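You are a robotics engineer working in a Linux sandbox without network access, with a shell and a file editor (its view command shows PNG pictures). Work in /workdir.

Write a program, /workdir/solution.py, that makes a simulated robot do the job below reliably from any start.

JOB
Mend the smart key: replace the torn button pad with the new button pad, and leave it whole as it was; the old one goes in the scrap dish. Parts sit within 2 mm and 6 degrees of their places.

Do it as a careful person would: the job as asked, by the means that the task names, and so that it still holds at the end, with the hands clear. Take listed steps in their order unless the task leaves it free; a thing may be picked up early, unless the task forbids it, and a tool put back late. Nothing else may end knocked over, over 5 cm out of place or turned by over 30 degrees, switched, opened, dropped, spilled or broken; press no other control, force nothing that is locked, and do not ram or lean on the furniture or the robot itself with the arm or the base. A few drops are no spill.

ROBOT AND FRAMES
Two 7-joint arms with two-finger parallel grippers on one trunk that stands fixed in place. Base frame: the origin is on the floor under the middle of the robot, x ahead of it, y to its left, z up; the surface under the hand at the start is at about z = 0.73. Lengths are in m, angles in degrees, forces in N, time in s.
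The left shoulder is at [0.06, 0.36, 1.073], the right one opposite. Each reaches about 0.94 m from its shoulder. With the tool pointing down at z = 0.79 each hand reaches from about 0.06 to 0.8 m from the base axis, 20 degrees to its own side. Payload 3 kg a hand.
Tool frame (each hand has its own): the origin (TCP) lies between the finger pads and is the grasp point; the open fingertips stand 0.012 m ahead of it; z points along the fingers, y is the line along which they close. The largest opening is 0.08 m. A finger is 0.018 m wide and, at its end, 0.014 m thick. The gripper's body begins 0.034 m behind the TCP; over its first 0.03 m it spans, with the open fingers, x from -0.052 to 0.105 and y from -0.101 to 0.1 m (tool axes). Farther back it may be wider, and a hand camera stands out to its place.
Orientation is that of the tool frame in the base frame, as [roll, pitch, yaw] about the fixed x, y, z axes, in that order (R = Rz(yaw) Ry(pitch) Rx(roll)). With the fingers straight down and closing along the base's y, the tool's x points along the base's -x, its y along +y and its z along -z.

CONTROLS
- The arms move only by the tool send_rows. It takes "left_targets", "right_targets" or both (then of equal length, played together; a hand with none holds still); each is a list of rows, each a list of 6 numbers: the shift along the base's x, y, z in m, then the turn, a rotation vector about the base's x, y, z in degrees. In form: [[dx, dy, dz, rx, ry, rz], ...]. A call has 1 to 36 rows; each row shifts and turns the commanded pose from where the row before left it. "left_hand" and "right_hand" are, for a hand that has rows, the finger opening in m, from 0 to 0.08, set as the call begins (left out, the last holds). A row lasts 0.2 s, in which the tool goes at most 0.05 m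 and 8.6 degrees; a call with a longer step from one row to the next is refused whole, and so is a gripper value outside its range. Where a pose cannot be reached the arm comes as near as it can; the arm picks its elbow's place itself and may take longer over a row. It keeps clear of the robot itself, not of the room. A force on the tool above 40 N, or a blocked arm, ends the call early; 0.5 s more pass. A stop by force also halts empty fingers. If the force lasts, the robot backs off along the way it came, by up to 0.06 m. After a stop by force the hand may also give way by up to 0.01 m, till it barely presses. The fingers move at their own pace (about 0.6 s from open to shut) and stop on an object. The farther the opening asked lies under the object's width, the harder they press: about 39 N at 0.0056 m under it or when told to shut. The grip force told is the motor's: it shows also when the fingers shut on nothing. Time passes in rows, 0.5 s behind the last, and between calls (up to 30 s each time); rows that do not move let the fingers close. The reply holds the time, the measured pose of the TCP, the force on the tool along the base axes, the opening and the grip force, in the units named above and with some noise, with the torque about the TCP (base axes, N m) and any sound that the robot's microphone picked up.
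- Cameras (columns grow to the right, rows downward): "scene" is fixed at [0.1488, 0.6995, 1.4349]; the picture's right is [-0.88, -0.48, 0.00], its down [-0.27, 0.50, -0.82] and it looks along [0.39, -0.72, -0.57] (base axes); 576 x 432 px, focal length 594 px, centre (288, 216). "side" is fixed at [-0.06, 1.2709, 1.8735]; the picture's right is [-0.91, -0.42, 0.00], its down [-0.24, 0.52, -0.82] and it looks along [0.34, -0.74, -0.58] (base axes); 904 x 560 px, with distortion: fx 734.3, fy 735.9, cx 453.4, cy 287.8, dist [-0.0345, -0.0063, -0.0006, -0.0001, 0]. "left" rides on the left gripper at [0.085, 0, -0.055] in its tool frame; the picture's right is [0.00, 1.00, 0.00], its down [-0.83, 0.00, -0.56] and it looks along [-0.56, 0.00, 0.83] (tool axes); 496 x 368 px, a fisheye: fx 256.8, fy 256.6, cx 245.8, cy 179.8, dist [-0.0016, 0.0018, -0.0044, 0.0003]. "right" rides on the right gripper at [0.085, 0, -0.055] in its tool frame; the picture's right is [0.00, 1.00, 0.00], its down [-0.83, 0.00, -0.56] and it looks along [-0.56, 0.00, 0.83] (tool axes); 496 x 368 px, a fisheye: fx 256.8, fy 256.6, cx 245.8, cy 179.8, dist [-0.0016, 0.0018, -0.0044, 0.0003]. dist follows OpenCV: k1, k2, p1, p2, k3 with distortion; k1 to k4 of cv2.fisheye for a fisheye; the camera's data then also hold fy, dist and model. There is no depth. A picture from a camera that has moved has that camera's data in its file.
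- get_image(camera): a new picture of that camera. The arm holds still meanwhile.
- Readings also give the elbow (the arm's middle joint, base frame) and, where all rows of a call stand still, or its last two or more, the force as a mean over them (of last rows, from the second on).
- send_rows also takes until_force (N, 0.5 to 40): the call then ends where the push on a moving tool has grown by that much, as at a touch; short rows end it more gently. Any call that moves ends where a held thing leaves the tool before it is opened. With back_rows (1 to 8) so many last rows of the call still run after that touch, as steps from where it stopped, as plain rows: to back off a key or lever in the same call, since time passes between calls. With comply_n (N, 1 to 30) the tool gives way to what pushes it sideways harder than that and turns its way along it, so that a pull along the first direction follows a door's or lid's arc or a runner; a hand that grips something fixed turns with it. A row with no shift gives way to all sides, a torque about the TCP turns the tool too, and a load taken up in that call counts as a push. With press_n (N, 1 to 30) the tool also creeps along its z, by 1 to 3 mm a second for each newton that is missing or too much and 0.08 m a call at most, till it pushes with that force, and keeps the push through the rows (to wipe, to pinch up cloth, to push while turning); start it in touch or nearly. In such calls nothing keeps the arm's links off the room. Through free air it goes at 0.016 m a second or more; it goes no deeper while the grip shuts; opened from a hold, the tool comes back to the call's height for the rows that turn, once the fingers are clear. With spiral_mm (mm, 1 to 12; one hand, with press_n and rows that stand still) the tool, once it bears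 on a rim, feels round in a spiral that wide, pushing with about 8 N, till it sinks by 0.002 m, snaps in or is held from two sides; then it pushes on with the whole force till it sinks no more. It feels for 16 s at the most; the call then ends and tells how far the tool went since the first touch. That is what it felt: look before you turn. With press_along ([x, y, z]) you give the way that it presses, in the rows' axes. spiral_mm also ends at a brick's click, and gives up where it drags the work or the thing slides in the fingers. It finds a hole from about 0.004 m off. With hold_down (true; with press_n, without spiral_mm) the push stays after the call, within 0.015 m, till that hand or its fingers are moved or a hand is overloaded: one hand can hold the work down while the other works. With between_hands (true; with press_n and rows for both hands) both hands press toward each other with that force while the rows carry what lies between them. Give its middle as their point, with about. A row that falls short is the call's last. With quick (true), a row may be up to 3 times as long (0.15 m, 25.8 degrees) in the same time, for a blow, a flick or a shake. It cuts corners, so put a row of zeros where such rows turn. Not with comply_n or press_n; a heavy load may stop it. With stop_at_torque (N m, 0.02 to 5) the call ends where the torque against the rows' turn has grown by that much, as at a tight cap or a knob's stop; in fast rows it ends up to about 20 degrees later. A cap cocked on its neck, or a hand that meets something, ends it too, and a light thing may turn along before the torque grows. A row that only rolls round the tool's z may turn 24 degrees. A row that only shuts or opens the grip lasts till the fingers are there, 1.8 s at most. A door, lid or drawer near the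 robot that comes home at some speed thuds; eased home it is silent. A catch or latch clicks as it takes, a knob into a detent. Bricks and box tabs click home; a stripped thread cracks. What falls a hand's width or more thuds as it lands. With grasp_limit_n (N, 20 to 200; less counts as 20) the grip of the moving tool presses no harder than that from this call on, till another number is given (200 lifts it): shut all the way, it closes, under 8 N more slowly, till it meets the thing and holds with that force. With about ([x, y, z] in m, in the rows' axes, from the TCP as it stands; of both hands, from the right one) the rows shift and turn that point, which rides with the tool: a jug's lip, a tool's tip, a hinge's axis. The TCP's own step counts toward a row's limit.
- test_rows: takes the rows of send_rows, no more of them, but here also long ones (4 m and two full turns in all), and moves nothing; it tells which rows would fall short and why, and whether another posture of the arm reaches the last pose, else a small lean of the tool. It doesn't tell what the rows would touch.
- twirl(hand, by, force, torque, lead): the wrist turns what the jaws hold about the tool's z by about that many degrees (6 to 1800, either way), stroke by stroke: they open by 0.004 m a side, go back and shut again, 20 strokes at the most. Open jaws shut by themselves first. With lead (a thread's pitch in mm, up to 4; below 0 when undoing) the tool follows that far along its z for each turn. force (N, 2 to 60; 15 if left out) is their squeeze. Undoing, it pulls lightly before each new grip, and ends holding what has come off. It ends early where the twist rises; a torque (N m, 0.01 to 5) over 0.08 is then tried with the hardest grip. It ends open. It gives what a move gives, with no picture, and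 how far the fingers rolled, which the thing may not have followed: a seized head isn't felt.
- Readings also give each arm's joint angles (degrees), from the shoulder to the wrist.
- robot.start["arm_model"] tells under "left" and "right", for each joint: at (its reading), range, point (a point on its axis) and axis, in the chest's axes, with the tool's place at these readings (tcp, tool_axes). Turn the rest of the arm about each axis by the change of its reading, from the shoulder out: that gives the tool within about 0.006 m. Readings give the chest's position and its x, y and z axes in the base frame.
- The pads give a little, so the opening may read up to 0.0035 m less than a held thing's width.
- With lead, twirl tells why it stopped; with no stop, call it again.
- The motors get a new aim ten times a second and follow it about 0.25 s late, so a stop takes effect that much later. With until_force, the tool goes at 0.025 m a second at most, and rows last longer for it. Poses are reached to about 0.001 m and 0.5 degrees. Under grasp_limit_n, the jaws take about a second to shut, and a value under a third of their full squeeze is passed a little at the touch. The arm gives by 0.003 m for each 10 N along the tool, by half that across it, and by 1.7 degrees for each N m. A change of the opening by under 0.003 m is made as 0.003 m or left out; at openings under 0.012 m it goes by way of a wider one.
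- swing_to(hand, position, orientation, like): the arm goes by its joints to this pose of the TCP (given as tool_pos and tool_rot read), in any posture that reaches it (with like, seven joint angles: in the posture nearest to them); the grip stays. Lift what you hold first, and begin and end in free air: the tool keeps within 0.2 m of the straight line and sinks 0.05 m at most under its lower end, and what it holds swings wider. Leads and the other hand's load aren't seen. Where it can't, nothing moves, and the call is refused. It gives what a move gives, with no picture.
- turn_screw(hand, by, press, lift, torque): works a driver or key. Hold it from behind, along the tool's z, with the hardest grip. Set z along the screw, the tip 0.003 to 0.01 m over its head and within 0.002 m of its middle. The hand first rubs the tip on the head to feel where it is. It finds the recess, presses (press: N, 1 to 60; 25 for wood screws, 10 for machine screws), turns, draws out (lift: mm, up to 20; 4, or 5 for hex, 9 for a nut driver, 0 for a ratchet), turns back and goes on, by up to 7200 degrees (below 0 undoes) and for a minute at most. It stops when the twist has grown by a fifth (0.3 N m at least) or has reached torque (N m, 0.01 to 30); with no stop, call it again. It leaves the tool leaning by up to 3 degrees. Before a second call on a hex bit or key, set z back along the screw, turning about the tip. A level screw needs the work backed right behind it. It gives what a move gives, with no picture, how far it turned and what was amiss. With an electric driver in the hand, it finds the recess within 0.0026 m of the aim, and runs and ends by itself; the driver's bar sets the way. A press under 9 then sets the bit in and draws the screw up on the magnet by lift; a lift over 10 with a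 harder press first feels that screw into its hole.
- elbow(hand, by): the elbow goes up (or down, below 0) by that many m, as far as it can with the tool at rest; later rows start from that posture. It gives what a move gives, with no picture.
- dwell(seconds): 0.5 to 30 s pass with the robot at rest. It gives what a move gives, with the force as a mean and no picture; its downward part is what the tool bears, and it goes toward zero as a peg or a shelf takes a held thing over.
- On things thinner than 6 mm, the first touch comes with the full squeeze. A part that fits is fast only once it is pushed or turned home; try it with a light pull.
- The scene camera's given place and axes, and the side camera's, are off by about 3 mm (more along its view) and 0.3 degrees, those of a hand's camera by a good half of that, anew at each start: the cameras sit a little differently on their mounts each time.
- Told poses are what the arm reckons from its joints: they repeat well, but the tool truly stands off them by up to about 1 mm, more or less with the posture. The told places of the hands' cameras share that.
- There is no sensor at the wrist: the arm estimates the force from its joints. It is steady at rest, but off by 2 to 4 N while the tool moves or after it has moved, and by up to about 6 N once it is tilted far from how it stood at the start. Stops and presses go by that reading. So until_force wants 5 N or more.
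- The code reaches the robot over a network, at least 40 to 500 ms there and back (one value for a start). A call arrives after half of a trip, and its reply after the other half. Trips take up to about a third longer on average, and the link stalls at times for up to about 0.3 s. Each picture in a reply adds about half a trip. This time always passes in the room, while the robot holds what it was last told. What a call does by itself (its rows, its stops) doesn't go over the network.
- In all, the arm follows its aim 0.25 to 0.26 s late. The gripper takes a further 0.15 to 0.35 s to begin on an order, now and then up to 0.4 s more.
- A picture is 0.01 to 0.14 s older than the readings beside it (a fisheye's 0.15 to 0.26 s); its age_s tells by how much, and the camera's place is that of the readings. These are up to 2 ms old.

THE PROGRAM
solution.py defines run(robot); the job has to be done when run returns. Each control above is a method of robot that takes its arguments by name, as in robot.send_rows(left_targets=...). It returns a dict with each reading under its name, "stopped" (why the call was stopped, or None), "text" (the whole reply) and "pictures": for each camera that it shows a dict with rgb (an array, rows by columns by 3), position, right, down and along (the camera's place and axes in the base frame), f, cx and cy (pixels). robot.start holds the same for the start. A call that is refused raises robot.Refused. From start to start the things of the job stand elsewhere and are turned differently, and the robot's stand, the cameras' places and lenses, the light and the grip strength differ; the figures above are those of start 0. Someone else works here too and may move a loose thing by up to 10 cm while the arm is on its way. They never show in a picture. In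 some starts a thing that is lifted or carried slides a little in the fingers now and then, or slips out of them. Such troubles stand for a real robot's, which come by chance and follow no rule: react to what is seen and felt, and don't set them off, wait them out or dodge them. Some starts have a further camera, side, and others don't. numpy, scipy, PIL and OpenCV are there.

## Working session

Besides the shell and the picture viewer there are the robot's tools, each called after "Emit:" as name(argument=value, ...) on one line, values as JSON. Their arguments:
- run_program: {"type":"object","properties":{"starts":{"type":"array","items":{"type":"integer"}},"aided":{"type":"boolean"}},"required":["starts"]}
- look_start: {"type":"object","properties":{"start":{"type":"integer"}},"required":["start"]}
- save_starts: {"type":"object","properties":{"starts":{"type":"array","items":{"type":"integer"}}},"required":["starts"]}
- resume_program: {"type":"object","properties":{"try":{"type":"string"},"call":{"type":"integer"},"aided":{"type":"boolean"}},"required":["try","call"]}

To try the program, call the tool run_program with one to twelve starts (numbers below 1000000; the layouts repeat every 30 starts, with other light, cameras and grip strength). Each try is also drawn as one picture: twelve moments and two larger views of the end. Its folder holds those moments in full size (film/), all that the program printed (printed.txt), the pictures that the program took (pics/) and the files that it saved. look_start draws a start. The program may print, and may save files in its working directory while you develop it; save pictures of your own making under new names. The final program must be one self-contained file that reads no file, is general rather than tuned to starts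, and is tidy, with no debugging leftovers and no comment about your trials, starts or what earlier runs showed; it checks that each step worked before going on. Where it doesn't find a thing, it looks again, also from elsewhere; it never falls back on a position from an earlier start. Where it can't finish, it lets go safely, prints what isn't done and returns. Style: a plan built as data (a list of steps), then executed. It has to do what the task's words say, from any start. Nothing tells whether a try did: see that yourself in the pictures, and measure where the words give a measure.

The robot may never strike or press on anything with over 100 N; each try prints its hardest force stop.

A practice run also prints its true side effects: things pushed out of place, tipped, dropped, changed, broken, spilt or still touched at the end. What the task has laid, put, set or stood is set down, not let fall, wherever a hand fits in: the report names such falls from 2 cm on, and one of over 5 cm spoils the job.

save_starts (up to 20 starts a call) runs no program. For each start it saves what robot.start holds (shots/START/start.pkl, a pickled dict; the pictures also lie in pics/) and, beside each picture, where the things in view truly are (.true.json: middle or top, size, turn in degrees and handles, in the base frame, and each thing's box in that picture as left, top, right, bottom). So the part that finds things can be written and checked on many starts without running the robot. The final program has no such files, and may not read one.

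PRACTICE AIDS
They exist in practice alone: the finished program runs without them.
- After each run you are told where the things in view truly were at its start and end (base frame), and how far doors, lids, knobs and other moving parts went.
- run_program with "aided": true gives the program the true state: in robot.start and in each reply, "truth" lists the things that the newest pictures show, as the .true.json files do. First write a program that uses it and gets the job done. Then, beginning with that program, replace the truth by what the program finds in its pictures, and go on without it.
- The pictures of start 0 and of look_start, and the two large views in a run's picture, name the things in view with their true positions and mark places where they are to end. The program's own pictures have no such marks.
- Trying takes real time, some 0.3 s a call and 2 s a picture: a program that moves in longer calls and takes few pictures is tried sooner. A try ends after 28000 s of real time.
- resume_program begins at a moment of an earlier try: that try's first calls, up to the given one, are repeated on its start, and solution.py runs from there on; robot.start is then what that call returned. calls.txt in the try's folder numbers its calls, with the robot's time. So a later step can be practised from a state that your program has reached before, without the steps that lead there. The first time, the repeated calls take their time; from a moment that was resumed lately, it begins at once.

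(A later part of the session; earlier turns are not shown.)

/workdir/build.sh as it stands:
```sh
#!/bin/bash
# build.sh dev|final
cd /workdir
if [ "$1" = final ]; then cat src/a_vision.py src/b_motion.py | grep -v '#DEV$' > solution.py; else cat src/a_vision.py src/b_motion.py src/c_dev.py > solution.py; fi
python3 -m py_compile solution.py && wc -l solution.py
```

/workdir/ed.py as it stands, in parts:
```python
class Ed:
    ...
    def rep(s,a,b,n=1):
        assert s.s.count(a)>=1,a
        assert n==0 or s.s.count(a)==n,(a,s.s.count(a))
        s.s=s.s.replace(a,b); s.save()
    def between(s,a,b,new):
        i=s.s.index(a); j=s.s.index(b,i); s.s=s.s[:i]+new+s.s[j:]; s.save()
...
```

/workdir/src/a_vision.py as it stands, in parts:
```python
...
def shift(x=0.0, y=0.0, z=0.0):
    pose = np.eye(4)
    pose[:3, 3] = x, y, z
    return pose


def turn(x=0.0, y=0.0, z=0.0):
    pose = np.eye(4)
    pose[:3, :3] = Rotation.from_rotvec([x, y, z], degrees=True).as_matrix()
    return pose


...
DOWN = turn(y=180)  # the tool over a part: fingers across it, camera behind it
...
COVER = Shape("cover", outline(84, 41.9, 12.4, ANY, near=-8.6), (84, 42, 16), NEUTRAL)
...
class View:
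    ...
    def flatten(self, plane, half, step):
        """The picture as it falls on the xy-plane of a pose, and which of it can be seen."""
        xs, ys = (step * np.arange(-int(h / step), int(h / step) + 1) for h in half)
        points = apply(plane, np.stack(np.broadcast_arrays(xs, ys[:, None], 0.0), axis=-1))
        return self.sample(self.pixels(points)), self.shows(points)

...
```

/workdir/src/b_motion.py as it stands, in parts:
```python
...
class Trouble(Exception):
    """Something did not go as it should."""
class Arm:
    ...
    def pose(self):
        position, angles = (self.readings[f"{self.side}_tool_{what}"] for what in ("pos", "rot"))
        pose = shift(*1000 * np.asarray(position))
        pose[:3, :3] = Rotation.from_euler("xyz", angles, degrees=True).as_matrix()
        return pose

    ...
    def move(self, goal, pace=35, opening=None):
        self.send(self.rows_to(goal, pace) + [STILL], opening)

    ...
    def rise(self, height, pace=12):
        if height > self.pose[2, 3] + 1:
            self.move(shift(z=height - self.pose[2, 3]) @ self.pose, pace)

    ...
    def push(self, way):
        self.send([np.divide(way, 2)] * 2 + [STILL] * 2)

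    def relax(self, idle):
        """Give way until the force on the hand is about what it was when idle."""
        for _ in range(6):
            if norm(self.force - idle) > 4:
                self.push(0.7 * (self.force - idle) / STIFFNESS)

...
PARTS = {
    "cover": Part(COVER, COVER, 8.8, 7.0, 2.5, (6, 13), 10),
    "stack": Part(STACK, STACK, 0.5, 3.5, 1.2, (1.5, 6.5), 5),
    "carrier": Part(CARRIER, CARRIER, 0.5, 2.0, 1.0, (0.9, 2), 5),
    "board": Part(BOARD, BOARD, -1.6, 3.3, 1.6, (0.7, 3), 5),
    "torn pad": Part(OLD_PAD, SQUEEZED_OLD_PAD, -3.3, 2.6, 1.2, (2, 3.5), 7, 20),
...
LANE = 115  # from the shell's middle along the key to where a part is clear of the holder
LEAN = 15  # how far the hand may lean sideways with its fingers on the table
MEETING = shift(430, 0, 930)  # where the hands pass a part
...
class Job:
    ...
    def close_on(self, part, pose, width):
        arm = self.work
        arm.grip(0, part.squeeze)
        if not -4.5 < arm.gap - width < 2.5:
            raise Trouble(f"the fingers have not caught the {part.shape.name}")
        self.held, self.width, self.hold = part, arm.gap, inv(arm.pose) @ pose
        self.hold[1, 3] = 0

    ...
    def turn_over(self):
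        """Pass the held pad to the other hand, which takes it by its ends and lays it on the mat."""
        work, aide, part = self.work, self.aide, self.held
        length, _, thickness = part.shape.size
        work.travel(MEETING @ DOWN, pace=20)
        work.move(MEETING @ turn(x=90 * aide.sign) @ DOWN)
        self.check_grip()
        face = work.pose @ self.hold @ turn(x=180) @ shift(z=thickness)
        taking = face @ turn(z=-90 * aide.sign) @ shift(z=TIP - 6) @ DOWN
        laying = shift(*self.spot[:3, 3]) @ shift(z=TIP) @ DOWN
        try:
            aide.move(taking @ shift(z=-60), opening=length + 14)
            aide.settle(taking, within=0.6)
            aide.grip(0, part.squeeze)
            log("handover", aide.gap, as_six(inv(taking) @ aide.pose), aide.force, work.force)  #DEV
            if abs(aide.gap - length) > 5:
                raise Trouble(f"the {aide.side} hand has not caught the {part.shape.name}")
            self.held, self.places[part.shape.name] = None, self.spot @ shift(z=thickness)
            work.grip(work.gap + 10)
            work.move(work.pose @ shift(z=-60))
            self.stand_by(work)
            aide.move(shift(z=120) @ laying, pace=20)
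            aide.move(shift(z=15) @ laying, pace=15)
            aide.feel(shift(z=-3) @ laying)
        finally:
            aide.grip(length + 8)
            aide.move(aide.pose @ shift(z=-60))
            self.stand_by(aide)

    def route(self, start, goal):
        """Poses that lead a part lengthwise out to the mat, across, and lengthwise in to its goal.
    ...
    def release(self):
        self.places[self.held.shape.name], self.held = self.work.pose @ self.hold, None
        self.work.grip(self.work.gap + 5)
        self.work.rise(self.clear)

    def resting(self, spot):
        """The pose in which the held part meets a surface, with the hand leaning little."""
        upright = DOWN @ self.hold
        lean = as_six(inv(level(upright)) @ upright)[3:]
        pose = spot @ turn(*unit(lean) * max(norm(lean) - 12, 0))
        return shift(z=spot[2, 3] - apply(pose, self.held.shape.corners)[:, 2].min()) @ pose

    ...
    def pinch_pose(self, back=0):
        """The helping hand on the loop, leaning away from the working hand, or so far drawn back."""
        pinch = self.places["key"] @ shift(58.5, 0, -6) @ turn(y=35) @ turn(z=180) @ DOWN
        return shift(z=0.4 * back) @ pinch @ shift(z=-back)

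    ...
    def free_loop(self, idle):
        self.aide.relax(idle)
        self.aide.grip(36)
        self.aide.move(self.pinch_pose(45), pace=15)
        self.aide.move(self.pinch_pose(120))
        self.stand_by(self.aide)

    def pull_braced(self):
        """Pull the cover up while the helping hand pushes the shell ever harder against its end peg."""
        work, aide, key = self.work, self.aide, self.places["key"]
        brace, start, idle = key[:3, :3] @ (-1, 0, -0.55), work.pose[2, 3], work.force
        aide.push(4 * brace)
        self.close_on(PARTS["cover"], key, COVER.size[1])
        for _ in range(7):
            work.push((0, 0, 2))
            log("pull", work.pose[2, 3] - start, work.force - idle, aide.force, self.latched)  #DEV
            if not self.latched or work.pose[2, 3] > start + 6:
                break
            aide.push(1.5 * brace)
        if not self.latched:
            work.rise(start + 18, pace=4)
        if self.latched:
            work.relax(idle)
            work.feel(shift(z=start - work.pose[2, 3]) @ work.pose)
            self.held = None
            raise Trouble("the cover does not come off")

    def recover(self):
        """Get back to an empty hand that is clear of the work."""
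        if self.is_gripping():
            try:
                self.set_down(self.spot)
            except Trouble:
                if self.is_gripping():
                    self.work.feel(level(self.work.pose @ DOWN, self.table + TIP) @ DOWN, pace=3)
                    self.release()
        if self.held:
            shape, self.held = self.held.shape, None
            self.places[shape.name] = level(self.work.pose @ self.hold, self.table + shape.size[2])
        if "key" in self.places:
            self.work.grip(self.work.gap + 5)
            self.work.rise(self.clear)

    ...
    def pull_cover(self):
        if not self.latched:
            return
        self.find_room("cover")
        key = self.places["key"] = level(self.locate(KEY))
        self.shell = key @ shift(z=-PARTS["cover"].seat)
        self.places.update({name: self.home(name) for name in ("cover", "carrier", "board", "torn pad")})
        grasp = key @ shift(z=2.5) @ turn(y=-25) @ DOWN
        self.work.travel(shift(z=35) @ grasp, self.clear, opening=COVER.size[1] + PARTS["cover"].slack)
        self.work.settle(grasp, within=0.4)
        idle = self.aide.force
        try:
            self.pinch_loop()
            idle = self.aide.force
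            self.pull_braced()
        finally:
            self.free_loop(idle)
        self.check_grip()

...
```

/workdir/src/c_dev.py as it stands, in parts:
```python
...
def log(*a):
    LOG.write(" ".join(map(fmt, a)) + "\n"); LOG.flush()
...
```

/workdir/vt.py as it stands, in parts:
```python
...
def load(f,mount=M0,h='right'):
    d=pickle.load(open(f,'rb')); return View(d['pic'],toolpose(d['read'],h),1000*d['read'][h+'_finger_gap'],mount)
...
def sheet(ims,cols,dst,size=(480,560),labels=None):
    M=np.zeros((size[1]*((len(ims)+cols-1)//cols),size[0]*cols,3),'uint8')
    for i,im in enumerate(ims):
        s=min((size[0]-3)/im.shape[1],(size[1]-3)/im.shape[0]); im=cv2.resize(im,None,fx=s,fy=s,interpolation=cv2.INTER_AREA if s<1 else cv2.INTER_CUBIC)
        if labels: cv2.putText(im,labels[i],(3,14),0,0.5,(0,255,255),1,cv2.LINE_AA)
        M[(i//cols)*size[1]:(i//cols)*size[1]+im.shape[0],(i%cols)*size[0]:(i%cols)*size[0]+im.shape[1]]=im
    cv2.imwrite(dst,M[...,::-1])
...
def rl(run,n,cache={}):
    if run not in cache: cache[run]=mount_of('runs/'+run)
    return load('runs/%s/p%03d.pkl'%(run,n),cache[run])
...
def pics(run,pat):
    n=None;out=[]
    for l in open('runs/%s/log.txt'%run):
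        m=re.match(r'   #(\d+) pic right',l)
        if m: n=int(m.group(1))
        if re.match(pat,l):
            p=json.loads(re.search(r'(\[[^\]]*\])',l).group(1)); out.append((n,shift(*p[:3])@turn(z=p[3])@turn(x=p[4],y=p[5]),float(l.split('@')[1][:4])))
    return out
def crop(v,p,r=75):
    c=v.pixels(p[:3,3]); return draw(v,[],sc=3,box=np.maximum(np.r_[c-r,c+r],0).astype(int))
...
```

```bash
cd /workdir && cat ed.py && python3 - <<'EOF'
exec(open('/workdir/ed.py').read())
B.between('    def pull_braced(self):','    def recover(self):','''    def pull_braced(self):
        """Pull the cover up while the helping hand holds the shell down and against its end peg."""
        work, aide, key = self.work, self.aide, self.places["key"]
        pinch, start, idle = aide.pose, work.pose[2, 3], work.force
        for _ in range(2):
            aide.push(key[:3, :3] @ (-4.5, 0, -1.3))
        self.close_on(PARTS["cover"], key, COVER.size[1])
        for _ in range(7):
            work.push((0, 0, 2))
            log("pull", work.pose[2, 3] - start, work.force - idle, aide.force, self.latched)  #DEV
            if not self.latched or work.pose[2, 3] > start + 5:
                break
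            aide.push((0, 0, -1))
        if not self.latched:
            work.rise(start + 18, pace=4)
        if self.latched:
            work.relax(idle)
            self.release()
            aide.move(pinch, pace=2)
            raise Trouble("the cover does not come off")

''')
B.rep('grasp = key @ shift(z=2.5) @ turn(y=-25) @ DOWN','grasp = key @ shift(15, 0, 3) @ turn(y=-30) @ DOWN')
B.rep('max(norm(lean) - 12, 0)','max(norm(lean) - LEAN, 0)')
B.rep('LEAN = 15  # how far the hand may lean sideways with its fingers on the table','LEAN = 15  # how far the hand may lean with its fingers on the table')
EOF
sed -n '/def pull_braced/,/def recover/p' src/b_motion.py; ./build.sh dev
```

```text
class Ed:
    def __init__(s,p): s.p=p; s.s=open(p).read()
    def rep(s,a,b,n=1):
        assert s.s.count(a)>=1,a
        assert n==0 or s.s.count(a)==n,(a,s.s.count(a))
        s.s=s.s.replace(a,b); s.save()
    def between(s,a,b,new):
        i=s.s.index(a); j=s.s.index(b,i); s.s=s.s[:i]+new+s.s[j:]; s.save()
    def save(s): open(s.p,'w').write(s.s)
A=Ed('/workdir/src/a_vision.py'); B=Ed('/workdir/src/b_motion.py')
    def pull_braced(self):
        """Pull the cover up while the helping hand holds the shell down and against its end peg."""
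        work, aide, key = self.work, self.aide, self.places["key"]
        pinch, start, idle = aide.pose, work.pose[2, 3], work.force
        for _ in range(2):
            aide.push(key[:3, :3] @ (-4.5, 0, -1.3))
        self.close_on(PARTS["cover"], key, COVER.size[1])
        for _ in range(7):
            work.push((0, 0, 2))
            log("pull", work.pose[2, 3] - start, work.force - idle, aide.force, self.latched)  #DEV
            if not self.latched or work.pose[2, 3] > start + 5:
                break
            aide.push((0, 0, -1))
        if not self.latched:
            work.rise(start + 18, pace=4)
        if self.latched:
            work.relax(idle)
            self.release()
            aide.move(pinch, pace=2)
            raise Trouble("the cover does not come off")

    def recover(self):
1177 solution.py
```

```bash
cd /workdir && python3 - <<'EOF'
exec(open('/workdir/ed.py').read())
B.rep('''        pinch, start, idle = aide.pose, work.pose[2, 3], work.force
''','''        start, idle = work.pose[2, 3], work.force
''')
B.rep('''            work.relax(idle)
            self.release()
            aide.move(pinch, pace=2)
            raise Trouble("the cover does not come off")''','''            work.relax(idle)
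            raise Trouble("the cover does not come off")''')
B.rep('''        finally:
            self.free_loop(idle)
''','''        finally:
            if self.held and self.latched:
                self.release()
                self.aide.move(self.pinch_pose(), pace=2)
            self.free_loop(idle)
''')
EOF
./build.sh dev
```

```text
1178 solution.py
```

Emit:
run_program(starts=[40,49,50,51,52,53,54,55,56,57], aided=true)

```text
start 40: the program ran to its end; ended at 447 s after 253 calls; force stops 0; side effects: none; picture: runs/038_start40/film.png
truly, at the start (base frame, m): new button pad middle [0.33, -0.104, 0.747], turned -55.0 degrees; smart key cover middle [0.465, -0.06, 0.763], turned -90.0 degrees; scrap top [0.554, -0.085, 0.734], turned -81.0 degrees; polishing cloth middle [0.507, 0.303, 0.755], its own corners [[0.464, 0.278, 0.748], [0.518, 0.205, 0.733], [0.56, 0.301, 0.733], [0.444, 0.416, 0.733]], 22% lying open; open plastic bag middle [0.8, -0.245, 0.789]; smart key leaflet middle [0.804, 0.06, 0.863], turned -88.0 degrees; scrap dish middle [0.554, -0.085, 0.74], turned -81.0 degrees; smart key shell middle [0.465, -0.053, 0.757], turned -90.0 degrees; small plastic bag middle [0.808, -0.352, 0.744]; small plastic bag middle [0.813, -0.435, 0.744]; pad rest middle [0.33, -0.104, 0.738], turned -55.0 degrees; yellow screwdriver middle [0.795, -0.558, 0.75], turned 92.0 degrees
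truly, at the end (base frame, m): new button pad middle [0.464, -0.061, 0.755], turned -90.0 degrees; smart key cover middle [0.464, -0.06, 0.763], turned -90.0 degrees; torn button pad middle [0.554, -0.084, 0.737], turned -171.0 degrees; scrap top [0.554, -0.085, 0.734], turned -81.0 degrees; smart key shell middle [0.464, -0.054, 0.757], turned -90.0 degrees; scrap dish middle [0.554, -0.085, 0.74], turned -81.0 degrees; pad rest middle [0.331, -0.104, 0.738], turned -56.0 degrees; care kit case middle [0.45, 0.595, 0.744], turned -90.0 degrees; polishing cloth middle [0.507, 0.303, 0.755], its own corners [[0.464, 0.278, 0.748], [0.518, 0.205, 0.733], [0.56, 0.301, 0.733], [0.444, 0.416, 0.733]], 22% lying open; smart key leaflet middle [0.804, 0.06, 0.863], turned -88.0 degrees; open plastic bag middle [0.8, -0.245, 0.789]
The key is mended.

start 49: the program ran to its end; ended at 496 s after 368 calls; force stops 0; side effects: none; picture: runs/038_start49/film.png
truly, at the start (base frame, m): new button pad middle [0.503, 0.011, 0.747], turned -102.0 degrees; smart key cover middle [0.615, -0.01, 0.763], turned -90.0 degrees; scrap top [0.714, -0.034, 0.734], turned 148.0 degrees; polishing cloth middle [0.657, 0.353, 0.755], its own corners [[0.614, 0.328, 0.748], [0.668, 0.255, 0.733], [0.71, 0.351, 0.733], [0.594, 0.466, 0.733]], 22% lying open; scrap dish middle [0.714, -0.034, 0.74], turned 148.0 degrees; smart key shell middle [0.615, -0.003, 0.757], turned -90.0 degrees; open plastic bag middle [0.95, -0.195, 0.789]; pad rest middle [0.503, 0.011, 0.738], turned -102.0 degrees; small plastic bag middle [0.958, -0.302, 0.744]; small plastic bag middle [0.963, -0.385, 0.744]
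truly, at the end (base frame, m): new button pad middle [0.503, 0.011, 0.747], turned -102.0 degrees; smart key circuit board middle [0.582, 0.141, 0.735], turned -90.0 degrees; cell carrier middle [0.523, 0.14, 0.734], turned -91.0 degrees; large coin cell middle [0.522, 0.126, 0.737], turned -91.0 degrees; smart key cover middle [0.459, 0.133, 0.74], turned -89.0 degrees; torn button pad middle [0.714, -0.034, 0.737], turned 147.0 degrees; scrap top [0.715, -0.034, 0.734], turned 148.0 degrees; smart key shell middle [0.613, -0.014, 0.76], turned -88.0 degrees; pad rest middle [0.503, 0.011, 0.738], turned -102.0 degrees; scrap dish middle [0.715, -0.034, 0.74], turned 148.0 degrees; care kit case middle [0.6, 0.645, 0.744], turned -90.0 degrees; smart key leaflet middle [0.959, 0.105, 0.863], turned -90.0 degrees; polishing cloth middle [0.657, 0.353, 0.755], its own corners [[0.614, 0.328, 0.748], [0.668, 0.255, 0.733], [0.71, 0.351, 0.733], [0.594, 0.466, 0.733]], 22% lying open; open plastic bag middle [0.95, -0.195, 0.789]
pull the cover off: the cover does not come off
lay the board and the carrier with its cell on the mat: the fingers do not get down beside the stack
see that the shell is empty: the empty shell cannot be made out
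see that the shell is empty: the empty shell cannot be made out
see that the shell is empty: the empty shell cannot be made out
see that the shell is empty: the empty shell cannot be made out
see that the shell is empty: the empty shell cannot be made out
see that the shell is empty: the empty shell cannot be made out
see that the shell is empty: the empty shell cannot be made out
see that the shell is empty: the empty shell cannot be made out
Not done: see that the shell is empty; seat the new pad; seat the board and the carrier; seat the cover; press the cover home; take the hand away

start 50: the program ran to its end; ended at 537 s after 354 calls; force stops 0; side effects: none; picture: runs/038_start50/film.png
truly, at the start (base frame, m): new button pad middle [0.371, 0.05, 0.747], turned -58.0 degrees; smart key cover middle [0.515, 0.04, 0.763], turned -90.0 degrees; scrap top [0.603, 0.055, 0.734], turned -94.0 degrees; polishing cloth middle [0.557, 0.403, 0.755], its own corners [[0.514, 0.378, 0.748], [0.568, 0.305, 0.733], [0.61, 0.402, 0.733], [0.494, 0.516, 0.733]], 22% lying open; smart key shell middle [0.515, 0.047, 0.757], turned -90.0 degrees; scrap dish middle [0.603, 0.055, 0.74], turned -94.0 degrees; smart key leaflet middle [0.849, 0.187, 0.863], turned -94.0 degrees; pad rest middle [0.371, 0.05, 0.738], turned -58.0 degrees; open plastic bag middle [0.85, -0.145, 0.789]; small plastic bag middle [0.858, -0.251, 0.744]; small plastic bag middle [0.863, -0.335, 0.744]
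truly, at the end (base frame, m): new button pad middle [0.516, 0.039, 0.755], turned -90.0 degrees; smart key circuit board middle [0.412, 0.192, 0.735], turned -90.0 degrees; cell carrier middle [0.412, 0.192, 0.736], turned -91.0 degrees; large coin cell middle [0.412, 0.178, 0.739], turned -91.0 degrees; smart key cover middle [0.36, 0.189, 0.74], turned -91.0 degrees; torn button pad middle [0.604, 0.056, 0.737], turned 175.0 degrees; scrap top [0.603, 0.056, 0.734], turned -95.0 degrees; pad rest middle [0.371, 0.05, 0.738], turned -57.0 degrees; smart key shell middle [0.516, 0.046, 0.757], turned -90.0 degrees; scrap dish middle [0.603, 0.056, 0.74], turned -95.0 degrees; polishing cloth middle [0.557, 0.403, 0.755], its own corners [[0.514, 0.378, 0.748], [0.568, 0.305, 0.733], [0.61, 0.402, 0.733], [0.494, 0.516, 0.733]], 22% lying open; care kit case middle [0.5, 0.695, 0.744], turned -90.0 degrees; smart key leaflet middle [0.849, 0.187, 0.863], turned -94.0 degrees
seat the board and the carrier: the fingers do not get down beside the stack
seat the board and the carrier: the fingers do not get down beside the stack
seat the board and the carrier: the fingers do not get down beside the stack
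seat the board and the carrier: the fingers do not get down beside the stack
seat the board and the carrier: the fingers do not get down beside the stack
seat the board and the carrier: the fingers do not get down beside the stack
seat the board and the carrier: the fingers do not get down beside the stack
seat the board and the carrier: the fingers do not get down beside the stack
Not done: seat the board and the carrier; seat the cover; press the cover home; take the hand away

start 51: the program ran to its end; ended at 3226 s after 1071 calls; force stops 0; side effects: sk shell was pushed out of place; picture: runs/038_start51/film.png
truly, at the start (base frame, m): new button pad middle [0.402, 0.036, 0.747], turned -88.0 degrees; smart key cover middle [0.515, -0.01, 0.763], turned -90.0 degrees; scrap top [0.602, 0.014, 0.734], turned 107.0 degrees; open plastic bag middle [0.85, -0.195, 0.789]; smart key shell middle [0.515, -0.003, 0.757], turned -90.0 degrees; polishing cloth middle [0.557, 0.353, 0.755], its own corners [[0.514, 0.328, 0.748], [0.568, 0.255, 0.733], [0.61, 0.351, 0.733], [0.494, 0.466, 0.733]], 22% lying open; small plastic bag middle [0.858, -0.302, 0.744]; scrap dish middle [0.602, 0.014, 0.74], turned 107.0 degrees; small plastic bag middle [0.863, -0.385, 0.744]; pad rest middle [0.402, 0.036, 0.738], turned -88.0 degrees; smart key leaflet middle [0.858, 0.184, 0.863], turned -88.0 degrees; yellow screwdriver middle [0.845, -0.508, 0.75], turned 92.0 degrees; blue screwdriver middle [0.886, -0.505, 0.749], turned 98.0 degrees
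truly, at the end (base frame, m): new button pad middle [0.402, 0.036, 0.747], turned -88.0 degrees; smart key circuit board middle [0.399, 0.145, 0.757], turned -92.0 degrees; cell carrier middle [0.399, 0.145, 0.759], turned -92.0 degrees; large coin cell middle [0.398, 0.131, 0.761], turned -92.0 degrees; smart key cover middle [0.411, 0.14, 0.74], turned -92.0 degrees; scrap top [0.602, 0.014, 0.734], turned 107.0 degrees; polishing cloth middle [0.559, 0.353, 0.754], its own corners [[0.514, 0.327, 0.748], [0.566, 0.256, 0.733], [0.61, 0.351, 0.733], [0.494, 0.466, 0.733]], 22% lying open; smart key shell middle [0.399, 0.151, 0.753], turned -92.0 degrees; care kit case middle [0.5, 0.645, 0.744], turned -90.0 degrees; pad rest middle [0.402, 0.036, 0.738], turned -88.0 degrees; scrap dish middle [0.602, 0.014, 0.74], turned 107.0 degrees; smart key leaflet middle [0.858, 0.184, 0.863], turned -88.0 degrees
pull the cover off: the cover does not come off
pull the cover off: the left hand does not get where it should
pull the cover off: the left hand does not get where it should
pull the cover off: the left hand does not get where it should
pull the cover off: the left hand does not get where it should
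pull the cover off: stopped in row 1 (left hand): the arm was blocked (arm near the other arm); the commanded pose is now the measured one
see how the torn pad sits: the torn pad is nowhere to be seen
see how the torn pad sits: the torn pad is nowhere to be seen
see how the torn pad sits: the torn pad is nowhere to be seen
see how the torn pad sits: the torn pad is nowhere to be seen
put the torn pad in the scrap dish: the torn pad is nowhere to be seen
put the torn pad in the scrap dish: the torn pad is nowhere to be seen
put the torn pad in the scrap dish: the fingers do not get down beside the torn pad
put the torn pad in the scrap dish: the fingers do not get down beside the torn pad
put the torn pad in the scrap dish: the fingers do not get down beside the torn pad
put the torn pad in the scrap dish: the fingers do not get down beside the torn pad
put the torn pad in the scrap dish: the fingers do not get down beside the torn pad
put the torn pad in the scrap dish: the fingers do not get down beside the torn pad
Not done: put the torn pad in the scrap dish; see that the shell is empty; seat the new pad; seat the board and the carrier; seat the cover; press the cover home; take the hand away

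start 52: the program ran to its end; ended at 410 s after 266 calls; force stops 0; side effects: none; picture: runs/038_start52/film.png
truly, at the start (base frame, m): new button pad middle [0.323, -0.102, 0.747], turned -114.0 degrees; smart key cover middle [0.465, -0.06, 0.763], turned -90.0 degrees; scrap top [0.597, -0.081, 0.734], turned -109.0 degrees; smart key leaflet middle [0.793, 0.077, 0.863], turned -90.0 degrees; open plastic bag middle [0.8, -0.245, 0.789]; polishing cloth middle [0.507, 0.303, 0.755], its own corners [[0.464, 0.278, 0.748], [0.518, 0.205, 0.733], [0.56, 0.302, 0.733], [0.444, 0.416, 0.733]], 22% lying open; smart key shell middle [0.465, -0.053, 0.757], turned -90.0 degrees; small plastic bag middle [0.808, -0.352, 0.744]; scrap dish middle [0.597, -0.081, 0.74], turned -109.0 degrees; small plastic bag middle [0.813, -0.435, 0.744]; pad rest middle [0.323, -0.102, 0.738], turned -114.0 degrees; yellow screwdriver middle [0.795, -0.557, 0.75], turned 92.0 degrees
truly, at the end (base frame, m): new button pad middle [0.465, -0.06, 0.755], turned -90.0 degrees; smart key cover middle [0.464, -0.06, 0.763], turned -91.0 degrees; torn button pad middle [0.598, -0.081, 0.737], turned 162.0 degrees; scrap top [0.597, -0.08, 0.734], turned -109.0 degrees; smart key shell middle [0.465, -0.054, 0.757], turned -90.0 degrees; scrap dish middle [0.597, -0.08, 0.74], turned -109.0 degrees; pad rest middle [0.323, -0.102, 0.738], turned -114.0 degrees; care kit case middle [0.45, 0.595, 0.744], turned -90.0 degrees; smart key leaflet middle [0.793, 0.077, 0.863], turned -90.0 degrees; polishing cloth middle [0.507, 0.303, 0.755], its own corners [[0.464, 0.278, 0.748], [0.518, 0.205, 0.733], [0.56, 0.302, 0.733], [0.444, 0.416, 0.733]],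 22% lying open; open plastic bag middle [0.8, -0.245, 0.789]
The key is mended.

start 53: the program ran to its end; ended at 2913 s after 879 calls; force stops 0; side effects: sk shell was pushed out of place; picture: runs/038_start53/film.png
truly, at the start (base frame, m): new button pad middle [0.433, -0.01, 0.747], turned -61.0 degrees; smart key cover middle [0.515, -0.01, 0.763], turned -90.0 degrees; scrap top [0.654, -0.003, 0.734], turned -105.0 degrees; polishing cloth middle [0.557, 0.353, 0.755], its own corners [[0.514, 0.328, 0.748], [0.568, 0.255, 0.733], [0.61, 0.351, 0.733], [0.494, 0.466, 0.733]], 22% lying open; smart key shell middle [0.515, -0.003, 0.757], turned -90.0 degrees; pad rest middle [0.433, -0.01, 0.738], turned -61.0 degrees; scrap dish middle [0.654, -0.003, 0.74], turned -105.0 degrees; open plastic bag middle [0.85, -0.195, 0.789]; smart key leaflet middle [0.861, 0.123, 0.863], turned -89.0 degrees; small plastic bag middle [0.858, -0.302, 0.744]; small plastic bag middle [0.863, -0.385, 0.744]
truly, at the end (base frame, m): new button pad middle [0.433, -0.01, 0.747], turned -61.0 degrees; smart key circuit board middle [0.424, 0.139, 0.741], turned -91.0 degrees; cell carrier middle [0.424, 0.139, 0.743], turned -91.0 degrees; large coin cell middle [0.424, 0.125, 0.745], turned -91.0 degrees; smart key cover middle [0.362, 0.128, 0.74], turned -90.0 degrees; scrap top [0.654, -0.003, 0.734], turned -105.0 degrees; polishing cloth middle [0.559, 0.353, 0.754], its own corners [[0.514, 0.327, 0.748], [0.567, 0.256, 0.733], [0.61, 0.351, 0.733], [0.494, 0.466, 0.733]], 22% lying open; smart key shell middle [0.424, 0.145, 0.737], turned -91.0 degrees; care kit case middle [0.5, 0.645, 0.744], turned -90.0 degrees; pad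 rest middle [0.433, -0.01, 0.738], turned -61.0 degrees; scrap dish middle [0.654, -0.003, 0.74], turned -105.0 degrees; smart key leaflet middle [0.861, 0.123, 0.863], turned -89.0 degrees
pull the cover off: the cover does not come off
pull the cover off: stopped in row 2 (left hand): the arm was blocked (arm near the other arm); the commanded pose is now the measured one
lay the board and the carrier with its cell on the mat: the fingers do not get down beside the stack
see how the torn pad sits: the torn pad is nowhere to be seen
put the torn pad in the scrap dish: the fingers do not get down beside the torn pad
put the torn pad in the scrap dish: the fingers do not get down beside the torn pad
put the torn pad in the scrap dish: the fingers do not get down beside the torn pad
put the torn pad in the scrap dish: the torn pad is nowhere to be seen
put the torn pad in the scrap dish: the fingers do not get down beside the torn pad
put the torn pad in the scrap dish: the torn pad is nowhere to be seen
put the torn pad in the scrap dish: the fingers do not get down beside the torn pad
put the torn pad in the scrap dish: the torn pad is nowhere to be seen
Not done: put the torn pad in the scrap dish; see that the shell is empty; seat the new pad; seat the board and the carrier; seat the cover; press the cover home; take the hand away

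start 54: the program ran to its end; ended at 411 s after 269 calls; force stops 0; side effects: none; picture: runs/038_start54/film.png
truly, at the start (base frame, m): new button pad middle [0.503, -0.146, 0.747], turned -88.0 degrees; smart key cover middle [0.565, -0.11, 0.763], turned -90.0 degrees; scrap top [0.66, -0.11, 0.734], turned -115.0 degrees; polishing cloth middle [0.607, 0.253, 0.755], its own corners [[0.564, 0.228, 0.748], [0.618, 0.155, 0.733], [0.66, 0.251, 0.733], [0.544, 0.366, 0.733]], 22% lying open; smart key leaflet middle [0.91, 0.039, 0.863], turned -89.0 degrees; pad rest middle [0.503, -0.146, 0.738], turned -88.0 degrees; smart key shell middle [0.565, -0.103, 0.757], turned -90.0 degrees; scrap dish middle [0.66, -0.11, 0.74], turned -115.0 degrees
truly, at the end (base frame, m): new button pad middle [0.564, -0.111, 0.755], turned -90.0 degrees; smart key cover middle [0.564, -0.111, 0.763], turned -90.0 degrees; torn button pad middle [0.66, -0.109, 0.737], turned 156.0 degrees; scrap top [0.66, -0.11, 0.734], turned -115.0 degrees; smart key shell middle [0.564, -0.104, 0.757], turned -90.0 degrees; scrap dish middle [0.66, -0.11, 0.74], turned -115.0 degrees; pad rest middle [0.503, -0.146, 0.738], turned -88.0 degrees; care kit case middle [0.55, 0.545, 0.744], turned -90.0 degrees; polishing cloth middle [0.607, 0.253, 0.755], its own corners [[0.564, 0.228, 0.748], [0.618, 0.155, 0.733], [0.66, 0.251, 0.733], [0.544, 0.366, 0.733]], 22% lying open; smart key leaflet middle [0.91, 0.039, 0.863], turned -89.0 degrees; open plastic bag middle [0.9, -0.295, 0.789]
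The key is mended.

start 55: the program ran to its end; ended at 417 s after 268 calls; force stops 0; side effects: none; picture: runs/038_start55/film.png
truly, at the start (base frame, m): new button pad middle [0.42, -0.011, 0.747], turned -87.0 degrees; smart key cover middle [0.515, 0.04, 0.763], turned -90.0 degrees; scrap top [0.64, 0.03, 0.734], turned -85.0 degrees; polishing cloth middle [0.557, 0.403, 0.755], its own corners [[0.514, 0.378, 0.748], [0.568, 0.305, 0.733], [0.61, 0.401, 0.733], [0.494, 0.516, 0.733]], 22% lying open; open plastic bag middle [0.85, -0.145, 0.789]; small plastic bag middle [0.858, -0.252, 0.744]; small plastic bag middle [0.863, -0.335, 0.744]; smart key leaflet middle [0.847, 0.185, 0.863], turned -91.0 degrees; smart key shell middle [0.515, 0.047, 0.757], turned -90.0 degrees; yellow screwdriver middle [0.845, -0.458, 0.75], turned 92.0 degrees; scrap dish middle [0.64, 0.03, 0.74], turned -85.0 degrees; blue screwdriver middle [0.886, -0.455, 0.749], turned 98.0 degrees; pad rest middle [0.42, -0.011, 0.738], turned -87.0 degrees
truly, at the end (base frame, m): new button pad middle [0.516, 0.04, 0.755], turned -90.0 degrees; smart key cover middle [0.516, 0.039, 0.763], turned -90.0 degrees; torn button pad middle [0.64, 0.031, 0.737], turned -175.0 degrees; scrap top [0.641, 0.03, 0.734], turned -85.0 degrees; smart key shell middle [0.516, 0.046, 0.757], turned -90.0 degrees; scrap dish middle [0.641, 0.03, 0.74], turned -85.0 degrees; pad rest middle [0.42, -0.011, 0.738], turned -87.0 degrees; polishing cloth middle [0.557, 0.403, 0.755], its own corners [[0.514, 0.378, 0.748], [0.568, 0.305, 0.733], [0.61, 0.401, 0.733], [0.494, 0.516, 0.733]], 22% lying open; care kit case middle [0.5, 0.695, 0.744], turned -90.0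 degrees; smart key leaflet middle [0.847, 0.185, 0.863], turned -91.0 degrees; open plastic bag middle [0.85, -0.145, 0.789]
The key is mended.

start 56: the program ran to its end; ended at 681 s after 423 calls; force stops 0; side effects: none; picture: runs/038_start56/film.png
truly, at the start (base frame, m): new button pad middle [0.497, -0.007, 0.747], turned -78.0 degrees; smart key cover middle [0.565, -0.01, 0.763], turned -90.0 degrees; scrap top [0.652, -0.001, 0.734], turned -71.0 degrees; polishing cloth middle [0.607, 0.353, 0.755], its own corners [[0.564, 0.328, 0.748], [0.618, 0.255, 0.733], [0.66, 0.352, 0.733], [0.544, 0.466, 0.733]], 22% lying open; smart key shell middle [0.565, -0.003, 0.757], turned -90.0 degrees; pad rest middle [0.497, -0.007, 0.738], turned -78.0 degrees; scrap dish middle [0.652, -0.001, 0.74], turned -71.0 degrees; smart key leaflet middle [0.895, 0.155, 0.863], turned -91.0 degrees; open plastic bag middle [0.9, -0.195, 0.789]
truly, at the end (base frame, m): new button pad middle [0.497, -0.007, 0.747], turned -78.0 degrees; smart key circuit board middle [0.532, 0.138, 0.735], turned -93.0 degrees; cell carrier middle [0.473, 0.14, 0.734], turned -93.0 degrees; large coin cell middle [0.472, 0.126, 0.737], turned -93.0 degrees; smart key cover middle [0.409, 0.131, 0.74], turned -93.0 degrees; torn button pad middle [0.653, -0.002, 0.737], turned -161.0 degrees; scrap top [0.652, -0.001, 0.734], turned -71.0 degrees; smart key shell middle [0.566, -0.011, 0.76], turned -91.0 degrees; pad rest middle [0.497, -0.007, 0.738], turned -78.0 degrees; scrap dish middle [0.652, -0.001, 0.74], turned -71.0 degrees; care kit case middle [0.55, 0.645, 0.744], turned -90.0 degrees; smart key leaflet middle [0.895, 0.155, 0.863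], turned -91.0 degrees; polishing cloth middle [0.607, 0.353, 0.755], its own corners [[0.564, 0.328, 0.748], [0.618, 0.255, 0.733], [0.66, 0.352, 0.733], [0.544, 0.466, 0.733]], 22% lying open; open plastic bag middle [0.9, -0.195, 0.789]
pull the cover off: the cover does not come off
pull the cover off: the left hand does not get where it should
pull the cover off: the left hand does not get where it should
pull the cover off: the left hand does not get where it should
lay the board and the carrier with its cell on the mat: the fingers have not caught the board
see that the shell is empty: the empty shell cannot be made out
see that the shell is empty: the empty shell cannot be made out
see that the shell is empty: the empty shell cannot be made out
see that the shell is empty: the empty shell cannot be made out
see that the shell is empty: the empty shell cannot be made out
see that the shell is empty: the empty shell cannot be made out
see that the shell is empty: the empty shell cannot be made out
see that the shell is empty: the empty shell cannot be made out
Not done: see that the shell is empty; seat the new pad; seat the board and the carrier; seat the cover; press the cover home; take the hand away

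start 57: the program ran to its end; ended at 422 s after 249 calls; force stops 0; side effects: none; picture: runs/038_start57/film.png
truly, at the start (base frame, m): new button pad middle [0.409, 0.029, 0.747], turned -92.0 degrees; smart key cover middle [0.465, 0.04, 0.763], turned -90.0 degrees; scrap top [0.584, 0.057, 0.734], turned -148.0 degrees; polishing cloth middle [0.507, 0.403, 0.755], its own corners [[0.464, 0.378, 0.748], [0.518, 0.305, 0.733], [0.56, 0.402, 0.733], [0.444, 0.516, 0.733]], 22% lying open; open plastic bag middle [0.8, -0.145, 0.789]; smart key shell middle [0.465, 0.047, 0.757], turned -90.0 degrees; scrap dish middle [0.584, 0.057, 0.74], turned -148.0 degrees; pad rest middle [0.409, 0.029, 0.738], turned -92.0 degrees; small plastic bag middle [0.808, -0.252, 0.744]; smart key leaflet middle [0.797, 0.215, 0.863], turned -90.0 degrees
truly, at the end (base frame, m): new button pad middle [0.465, 0.041, 0.755], turned -91.0 degrees; smart key cover middle [0.465, 0.041, 0.763], turned -91.0 degrees; torn button pad middle [0.586, 0.055, 0.737], turned -148.0 degrees; scrap top [0.584, 0.056, 0.734], turned -148.0 degrees; smart key shell middle [0.465, 0.047, 0.757], turned -90.0 degrees; pad rest middle [0.408, 0.029, 0.738], turned -92.0 degrees; scrap dish middle [0.584, 0.056, 0.74], turned -148.0 degrees; polishing cloth middle [0.507, 0.403, 0.755], its own corners [[0.464, 0.378, 0.748], [0.518, 0.305, 0.733], [0.56, 0.402, 0.733], [0.444, 0.516, 0.733]], 22% lying open; care kit case middle [0.45, 0.695, 0.744], turned -90.0 degrees; smart key leaflet middle [0.797, 0.215, 0.863], turned -90.0 degrees; open plastic bag middle [0.8, -0.145, 0.789]
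The key is mended.
```

```bash
cd /workdir; for s in 49 51 53 56; do echo "--- $s"; sed -n '/== pull the cover/,/^!!/p' runs/038_start$s/log.txt | sed -n '/^close key/,$p' | grep -vE "n(15|5|4|6) .* g 3[56]\.[0-9]/0" | tail -32 | cut -c1-130; done
```

```text
--- 49
close key [614.8, -9.9, 770.3, 89.9, 0.0, 0.0]@0.95
      #20 r n2 [614.5, 40.1, 808.2] F [-1.20 -0.60 -0.70] g 59.8/0  
      #21 r n6 [615.7, 5.2, 808.4] F [0.50 2.10 -0.70] g 52.0/0  
      #22 r n4 [613.9, 5.8, 772.6] F [0.40 1.90 0.00] g 52.0/0  
      #23 r n2 [614.9, 4.6, 773.7] F [1.00 1.70 -0.80] g 52.0/0  
      #24 r n2 [615.0, 5.6, 773.4] F [0.70 2.20 -0.50] g 52.0/0  
      #25 r n2 [615.7, 4.6, 773.4] F [1.00 2.10 -0.30] g 52.0/0  
      #26 r n2 [614.2, 4.9, 773.2] F [1.20 2.00 0.10] g 52.0/0  
      #31 l n7 [615.2, 47.7, 764.3] F [0.10 0.70 -0.20] g 36.4/0  
      #32 l n2 [615.3, 49.1, 764.3] F [-0.40 0.20 -0.40] g 36.4/0  
      #33 l n2 [614.5, 48.5, 764.2] F [-0.50 0.10 -0.60] g 36.4/0  
      #34 l n2 [615.0, 48.9, 764.3] F [-0.40 0.50 -0.40] g 36.4/0  
      #35 l n8 [615.2, 48.9, 764.3] F [-0.30 0.40 -0.30] g 24.8/31  
      #36 l n4 [615.6, 48.1, 764.4] F [-2.70 6.80 2.20] g 24.8/31  
      #37 l n4 [616.1, 48.0, 764.4] F [-6.00 15.30 7.10] g 24.8/32  
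      #38 r n8 [615.5, 5.3, 773.6] F [3.70 3.80 1.20] g 41.8/32  pop
      #39 r n4 [615.4, 5.3, 773.6] F [5.30 4.40 -3.10] g 41.8/31  
pull 0.60 [5.1, 2.8, -3.4] [-6.2, 15.2, 7.5] False
      #40 r n6 [614.9, 1.9, 787.0] F [5.90 -2.20 -12.10] g 41.8/31  snap
      #41 r n4 [615.4, 1.8, 786.7] F [0.40 -1.80 -6.00] g 41.8/31  
      #42 r n4 [615.4, 1.8, 786.5] F [0.80 -1.30 -3.20] g 41.8/31  
      #43 r n4 [615.5, 1.8, 786.4] F [-1.10 -1.10 -1.40] g 41.8/31  
      #44 r n5 [616.1, 2.5, 786.6] F [1.10 1.20 0.00] g 46.6/0  
      #45 r n2 [615.8, 2.5, 794.3] F [0.80 2.30 -0.30] g 46.6/0  
      #46 l n5 [615.6, 41.6, 767.4] F [1.30 -7.00 15.00] g 24.8/31  
      #47 l n4 [615.4, 45.5, 765.1] F [0.10 1.00 4.30] g 24.8/32  
      #48 l n4 [615.1, 45.4, 765.1] F [-0.60 0.20 3.00] g 24.8/31  
      #53 l n15 [400.0, 520.8, 1019.9] F [-1.50 0.30 -0.30] g 79.6/0  
!! the cover does not come off
--- 51
close key [514.9, -9.8, 770.8, 90.0, -0.1, -0.2]@0.99
      #20 r n2 [515.0, 41.1, 808.4] F [-0.90 0.90 0.10] g 60.0/0  
      #21 r n6 [515.0, 4.5, 808.7] F [-0.70 0.40 -1.30] g 52.0/0  
      #22 r n4 [515.3, 5.1, 773.7] F [0.00 1.50 -0.40] g 52.0/0  
      #23 r n2 [514.6, 5.7, 773.8] F [0.20 1.60 -0.10] g 52.0/0  
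      #24 r n2 [515.0, 5.0, 774.4] F [0.30 1.70 -0.10] g 52.0/0  
      #25 l n13 [514.7, 118.1, 1020.3] F [1.00 2.40 -0.30] g 36.0/0  
      #29 l n7 [514.6, 48.7, 764.6] F [0.90 1.60 -0.40] g 36.0/0  
      #30 l n2 [515.4, 47.7, 764.6] F [0.00 1.80 -0.60] g 36.0/0  
      #31 l n2 [515.5, 49.1, 765.4] F [1.00 0.50 -1.00] g 36.0/0  
      #32 l n2 [515.1, 48.8, 764.9] F [0.80 0.30 -0.50] g 36.0/0  
      #33 l n8 [515.2, 48.9, 764.9] F [0.50 0.10 -0.50] g 24.6/42  
      #34 l n4 [514.9, 48.3, 764.6] F [-1.50 9.50 5.50] g 24.6/42  
      #35 l n4 [515.3, 48.1, 764.6] F [-3.10 17.60 8.80] g 24.6/42  
      #36 r n8 [515.0, 5.5, 774.5] F [1.80 3.30 -0.20] g 41.5/43  pop
      #37 r n4 [515.2, 5.7, 774.6] F [0.80 0.30 -5.70] g 41.5/42  
pull 0.40 [1.2, -1.5, -5.7] [-2.0, 16.2, 8.9] False
      #38 r n6 [515.5, 3.9, 789.6] F [0.80 -1.90 -14.00] g 41.5/42  snap
      #39 r n4 [515.6, 3.6, 789.2] F [-0.80 0.10 -3.10] g 41.5/42  
      #40 r n5 [514.7, 4.1, 789.6] F [-0.40 2.20 -0.50] g 46.6/0  
      #41 r n2 [514.6, 4.3, 796.0] F [0.00 2.40 -1.70] g 46.6/0  
      #42 l n6 [514.4, 45.2, 765.5] F [2.50 -1.10 15.60] g 24.6/42  
      #43 l n4 [514.3, 46.3, 765.9] F [0.80 -0.20 4.90] g 24.6/42  
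      #44 l n4 [514.0, 46.8, 765.7] F [1.70 0.60 2.90] g 24.6/42  
      #49 l n13 [400.0, 520.4, 1020.7] F [0.10 -1.30 -0.60] g 80.0/0  
!! the cover does not come off
--- 53
close key [515.1, -9.8, 770.4, 90.0, 0.1, -0.2]@0.99
      #20 r n2 [514.1, 40.6, 808.3] F [0.60 -0.80 -1.30] g 60.0/0  
      #21 r n6 [515.3, 5.0, 808.1] F [2.30 -0.90 -1.30] g 52.0/0  
      #22 r n4 [514.6, 5.0, 773.7] F [0.00 -0.90 0.90] g 52.0/0  
      #23 r n2 [515.9, 5.1, 773.6] F [0.60 -1.20 0.40] g 52.0/0  
      #24 r n2 [514.8, 4.7, 773.1] F [2.80 -1.90 -1.60] g 52.0/0  
      #25 r n2 [515.2, 5.8, 773.3] F [0.40 -2.40 -0.70] g 52.0/0  
      #26 r n2 [514.7, 5.0, 773.7] F [1.50 -2.00 -1.10] g 52.0/0  
      #27 l n13 [515.1, 117.7, 1020.9] F [-0.50 1.10 -1.50] g 35.8/0  
      #31 l n7 [515.6, 48.4, 764.5] F [-0.70 2.70 -0.10] g 35.8/0  
      #32 l n2 [514.9, 48.8, 764.6] F [-0.60 2.30 -0.50] g 35.8/0  
      #33 l n8 [514.8, 48.8, 764.6] F [-0.60 2.10 -0.60] g 24.6/40  
      #34 l n4 [515.4, 48.2, 764.8] F [-2.10 9.30 2.20] g 24.6/40  
      #35 l n4 [515.8, 48.1, 764.8] F [-3.60 17.90 7.90] g 24.6/40  
      #36 r n8 [515.2, 5.3, 774.1] F [0.50 -3.40 -1.10] g 41.6/40  pop
      #37 r n4 [515.2, 5.3, 774.1] F [0.80 -3.80 -4.60] g 41.6/40  
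pull 0.40 [1.6, -1.2, -3.6] [-3.8, 18.0, 8.1] False
      #38 r n6 [515.3, 3.3, 788.1] F [2.40 -4.30 -14.20] g 41.6/40  snap
      #39 r n4 [515.5, 3.2, 787.8] F [-1.20 -6.50 -4.40] g 41.6/40  
      #40 r n4 [515.4, 3.1, 787.7] F [-0.50 -3.20 -4.60] g 41.6/40  
      #41 r n5 [515.2, 3.1, 787.6] F [1.00 -0.30 -1.60] g 46.6/0  
      #42 r n2 [515.5, 3.5, 795.5] F [0.20 -0.90 -0.70] g 46.6/0  
      #43 l n5 [515.4, 45.7, 765.4] F [-0.40 -0.80 14.60] g 24.6/40  
      #44 l n4 [515.2, 46.2, 765.5] F [1.00 0.90 4.40] g 24.6/40  
      #45 l n4 [515.2, 46.2, 765.5] F [0.10 1.60 2.50] g 24.6/40  
      #50 l n13 [399.3, 521.6, 1020.1] F [1.20 -0.70 -1.60] g 79.8/0  
!! the cover does not come off
--- 56
close key [564.6, -10.3, 770.3, 89.8, -0.1, -0.1]@0.96
      #20 r n2 [564.8, 40.5, 808.1] F [0.10 1.40 0.30] g 60.0/0  
      #21 r n6 [565.1, 4.0, 808.3] F [0.30 -1.60 0.30] g 52.0/0  
      #22 r n4 [564.3, 4.6, 773.2] F [-0.40 -1.90 1.50] g 52.0/0  
      #23 l n14 [564.4, 116.8, 1020.2] F [-0.30 2.70 0.80] g 36.0/0  
      #28 l n2 [564.6, 48.1, 764.4] F [0.40 1.10 2.30] g 36.0/0  
      #29 l n8 [564.5, 48.0, 764.4] F [0.40 1.20 2.00] g 24.8/37  
      #30 l n4 [564.9, 47.4, 764.4] F [-0.90 8.00 4.20] g 24.8/37  
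      #31 l n4 [565.3, 47.2, 764.4] F [-4.00 17.00 9.70] g 24.8/37  
      #32 r n8 [564.8, 4.9, 773.0] F [2.80 -0.90 1.30] g 41.5/37  pop
      #33 r n4 [564.8, 4.9, 773.2] F [4.80 0.20 -4.30] g 41.5/36  
pull 0.50 [4.9, 2.3, -4.7] [-3.8, 17.1, 10.8] False
      #34 r n6 [564.1, 2.4, 787.1] F [3.30 -5.20 -11.20] g 41.8/38  snap
      #35 r n4 [564.2, 2.2, 786.8] F [0.90 -4.30 -4.90] g 41.5/37  
      #36 r n4 [564.5, 2.4, 786.7] F [-0.30 -4.60 -2.30] g 41.5/38  
      #37 r n5 [564.8, 3.7, 787.9] F [0.00 -1.00 0.20] g 46.5/0  
      #38 r n2 [564.7, 3.9, 794.8] F [0.50 -0.50 -0.30] g 46.5/0  
      #39 l n5 [565.3, 41.4, 767.0] F [-0.70 -6.90 20.10] g 25.0/37  
      #40 l n4 [564.2, 45.1, 765.0] F [0.80 1.70 6.00] g 25.0/37  
      #41 l n4 [564.0, 45.2, 765.0] F [0.50 1.30 4.70] g 25.0/37  
      #46 l n14 [400.0, 519.5, 1020.3] F [0.80 0.10 0.40] g 80.0/0  
!! the cover does not come off
```

```bash
cd /workdir && for s in 40 50 52 54 55 57; do echo "--- $s"; sed -n '/== pull the cover/,/== lay the cover/p' runs/038_start$s/log.txt | grep -E "^pull|pop|snap| n8 .*g (41|24|25)" | cut -c1-130; done
```

```text
--- 40
      #33 l n8 [465.4, -1.3, 763.9] F [0.20 -0.50 0.50] g 24.9/26  
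      #36 r n8 [466.0, -44.4, 773.5] F [2.20 1.50 -0.60] g 41.7/25  pop
pull 0.60 [3.0, 1.3, -1.6] [-4.3, 16.2, 10.2] False
--- 50
      #37 l n8 [514.2, 99.5, 764.6] F [0.10 -0.30 1.10] g 25.0/21  
      #40 r n8 [514.5, 56.0, 773.9] F [4.40 2.70 0.80] g 41.9/21  
pull 0.30 [3.7, 2.2, -2.5] [-3.1, 13.7, 9.6] True
      #43 r n4 [514.1, 55.9, 778.1] F [1.80 0.40 0.60] g 41.6/20  pop
pull 4.50 [0.5, -0.6, -0.3] [-3.4, 14.0, 11.9] False
--- 52
      #35 l n8 [465.7, -1.3, 764.7] F [-2.90 0.40 3.00] g 24.6/38  
      #38 r n8 [465.8, -44.3, 773.0] F [4.20 3.80 -0.60] g 41.7/37  
pull -0.30 [3.2, 3.0, -6.5] [-8.5, 17.4, 13.1] True
pull 0.70 [2.2, -2.0, -10.4] [-9.1, 18.1, 15.8] True
pull 0.80 [5.9, -0.1, -17.1] [-10.3, 18.7, 18.4] True
      #45 r n4 [464.9, -45.0, 781.8] F [2.20 -1.70 0.40] g 41.7/37  pop
pull 8.50 [0.1, -3.1, 0.4] [-10.1, 18.5, 20.6] False
--- 54
      #35 l n8 [564.4, -51.8, 765.1] F [-1.10 0.60 2.20] g 25.0/20  
      #38 r n8 [565.6, -94.9, 773.9] F [1.00 -2.70 -0.40] g 41.9/20  
pull 0.60 [1.3, -1.9, -5.8] [-5.5, 14.7, 8.5] True
      #40 l n4 [565.9, -53.2, 764.5] F [-5.80 14.70 10.40] g 25.0/21  pop
pull 4.40 [-0.6, 0.4, 0.2] [-5.6, 14.5, 10.2] False
--- 55
      #33 l n8 [514.2, 99.8, 764.5] F [-0.70 -1.60 0.60] g 24.8/25  
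      #36 r n8 [515.1, 56.2, 773.5] F [0.50 3.30 1.20] g 41.6/25  
pull 0.30 [2.3, 2.9, -4.7] [-1.7, 12.6, 8.4] True
      #39 r n4 [514.6, 55.8, 777.1] F [0.00 3.90 1.30] g 41.6/25  pop
pull 3.90 [0.7, 2.6, 0.1] [-2.4, 13.5, 11.3] False
--- 57
      #35 l n8 [466.0, 98.7, 764.9] F [-1.90 -1.00 1.90] g 24.7/40  
      #38 r n8 [465.5, 55.4, 773.6] F [2.90 1.60 -1.40] g 41.5/40  pop
pull 0.90 [3.6, 2.9, -5.2] [-6.4, 14.4, 12.5] False
```

```bash
cd /workdir && python3 - <<'EOF'
exec(open('vt.py').read())
ims=[]
for f in sorted(glob.glob('runs/037_start40/p*.pkl')):
    d=pickle.load(open(f,'rb')); im=(255*(d['pic']['rgb']/255)**0.6).astype('uint8'); ims.append(im[90:340,110:390])
run='038_start52'
for n,p,s in pics(run,'shell empty shell')[:1]:
    v=rl(run,n); flat,_=v.flatten(p,(62,34),0.18); im=(255*(flat/255)**0.6).astype('uint8')
    for x in (-25,-17,0,17,25): cv2.line(im,(int((x+62)/0.18),0),(int((x+62)/0.18),40),(255,255,0),1)
    ims.append(im); ims.append(crop(v,p,95))
sheet(ims,2,'v/a.png',(700,520))
EOF
```

```text
(no output)
```

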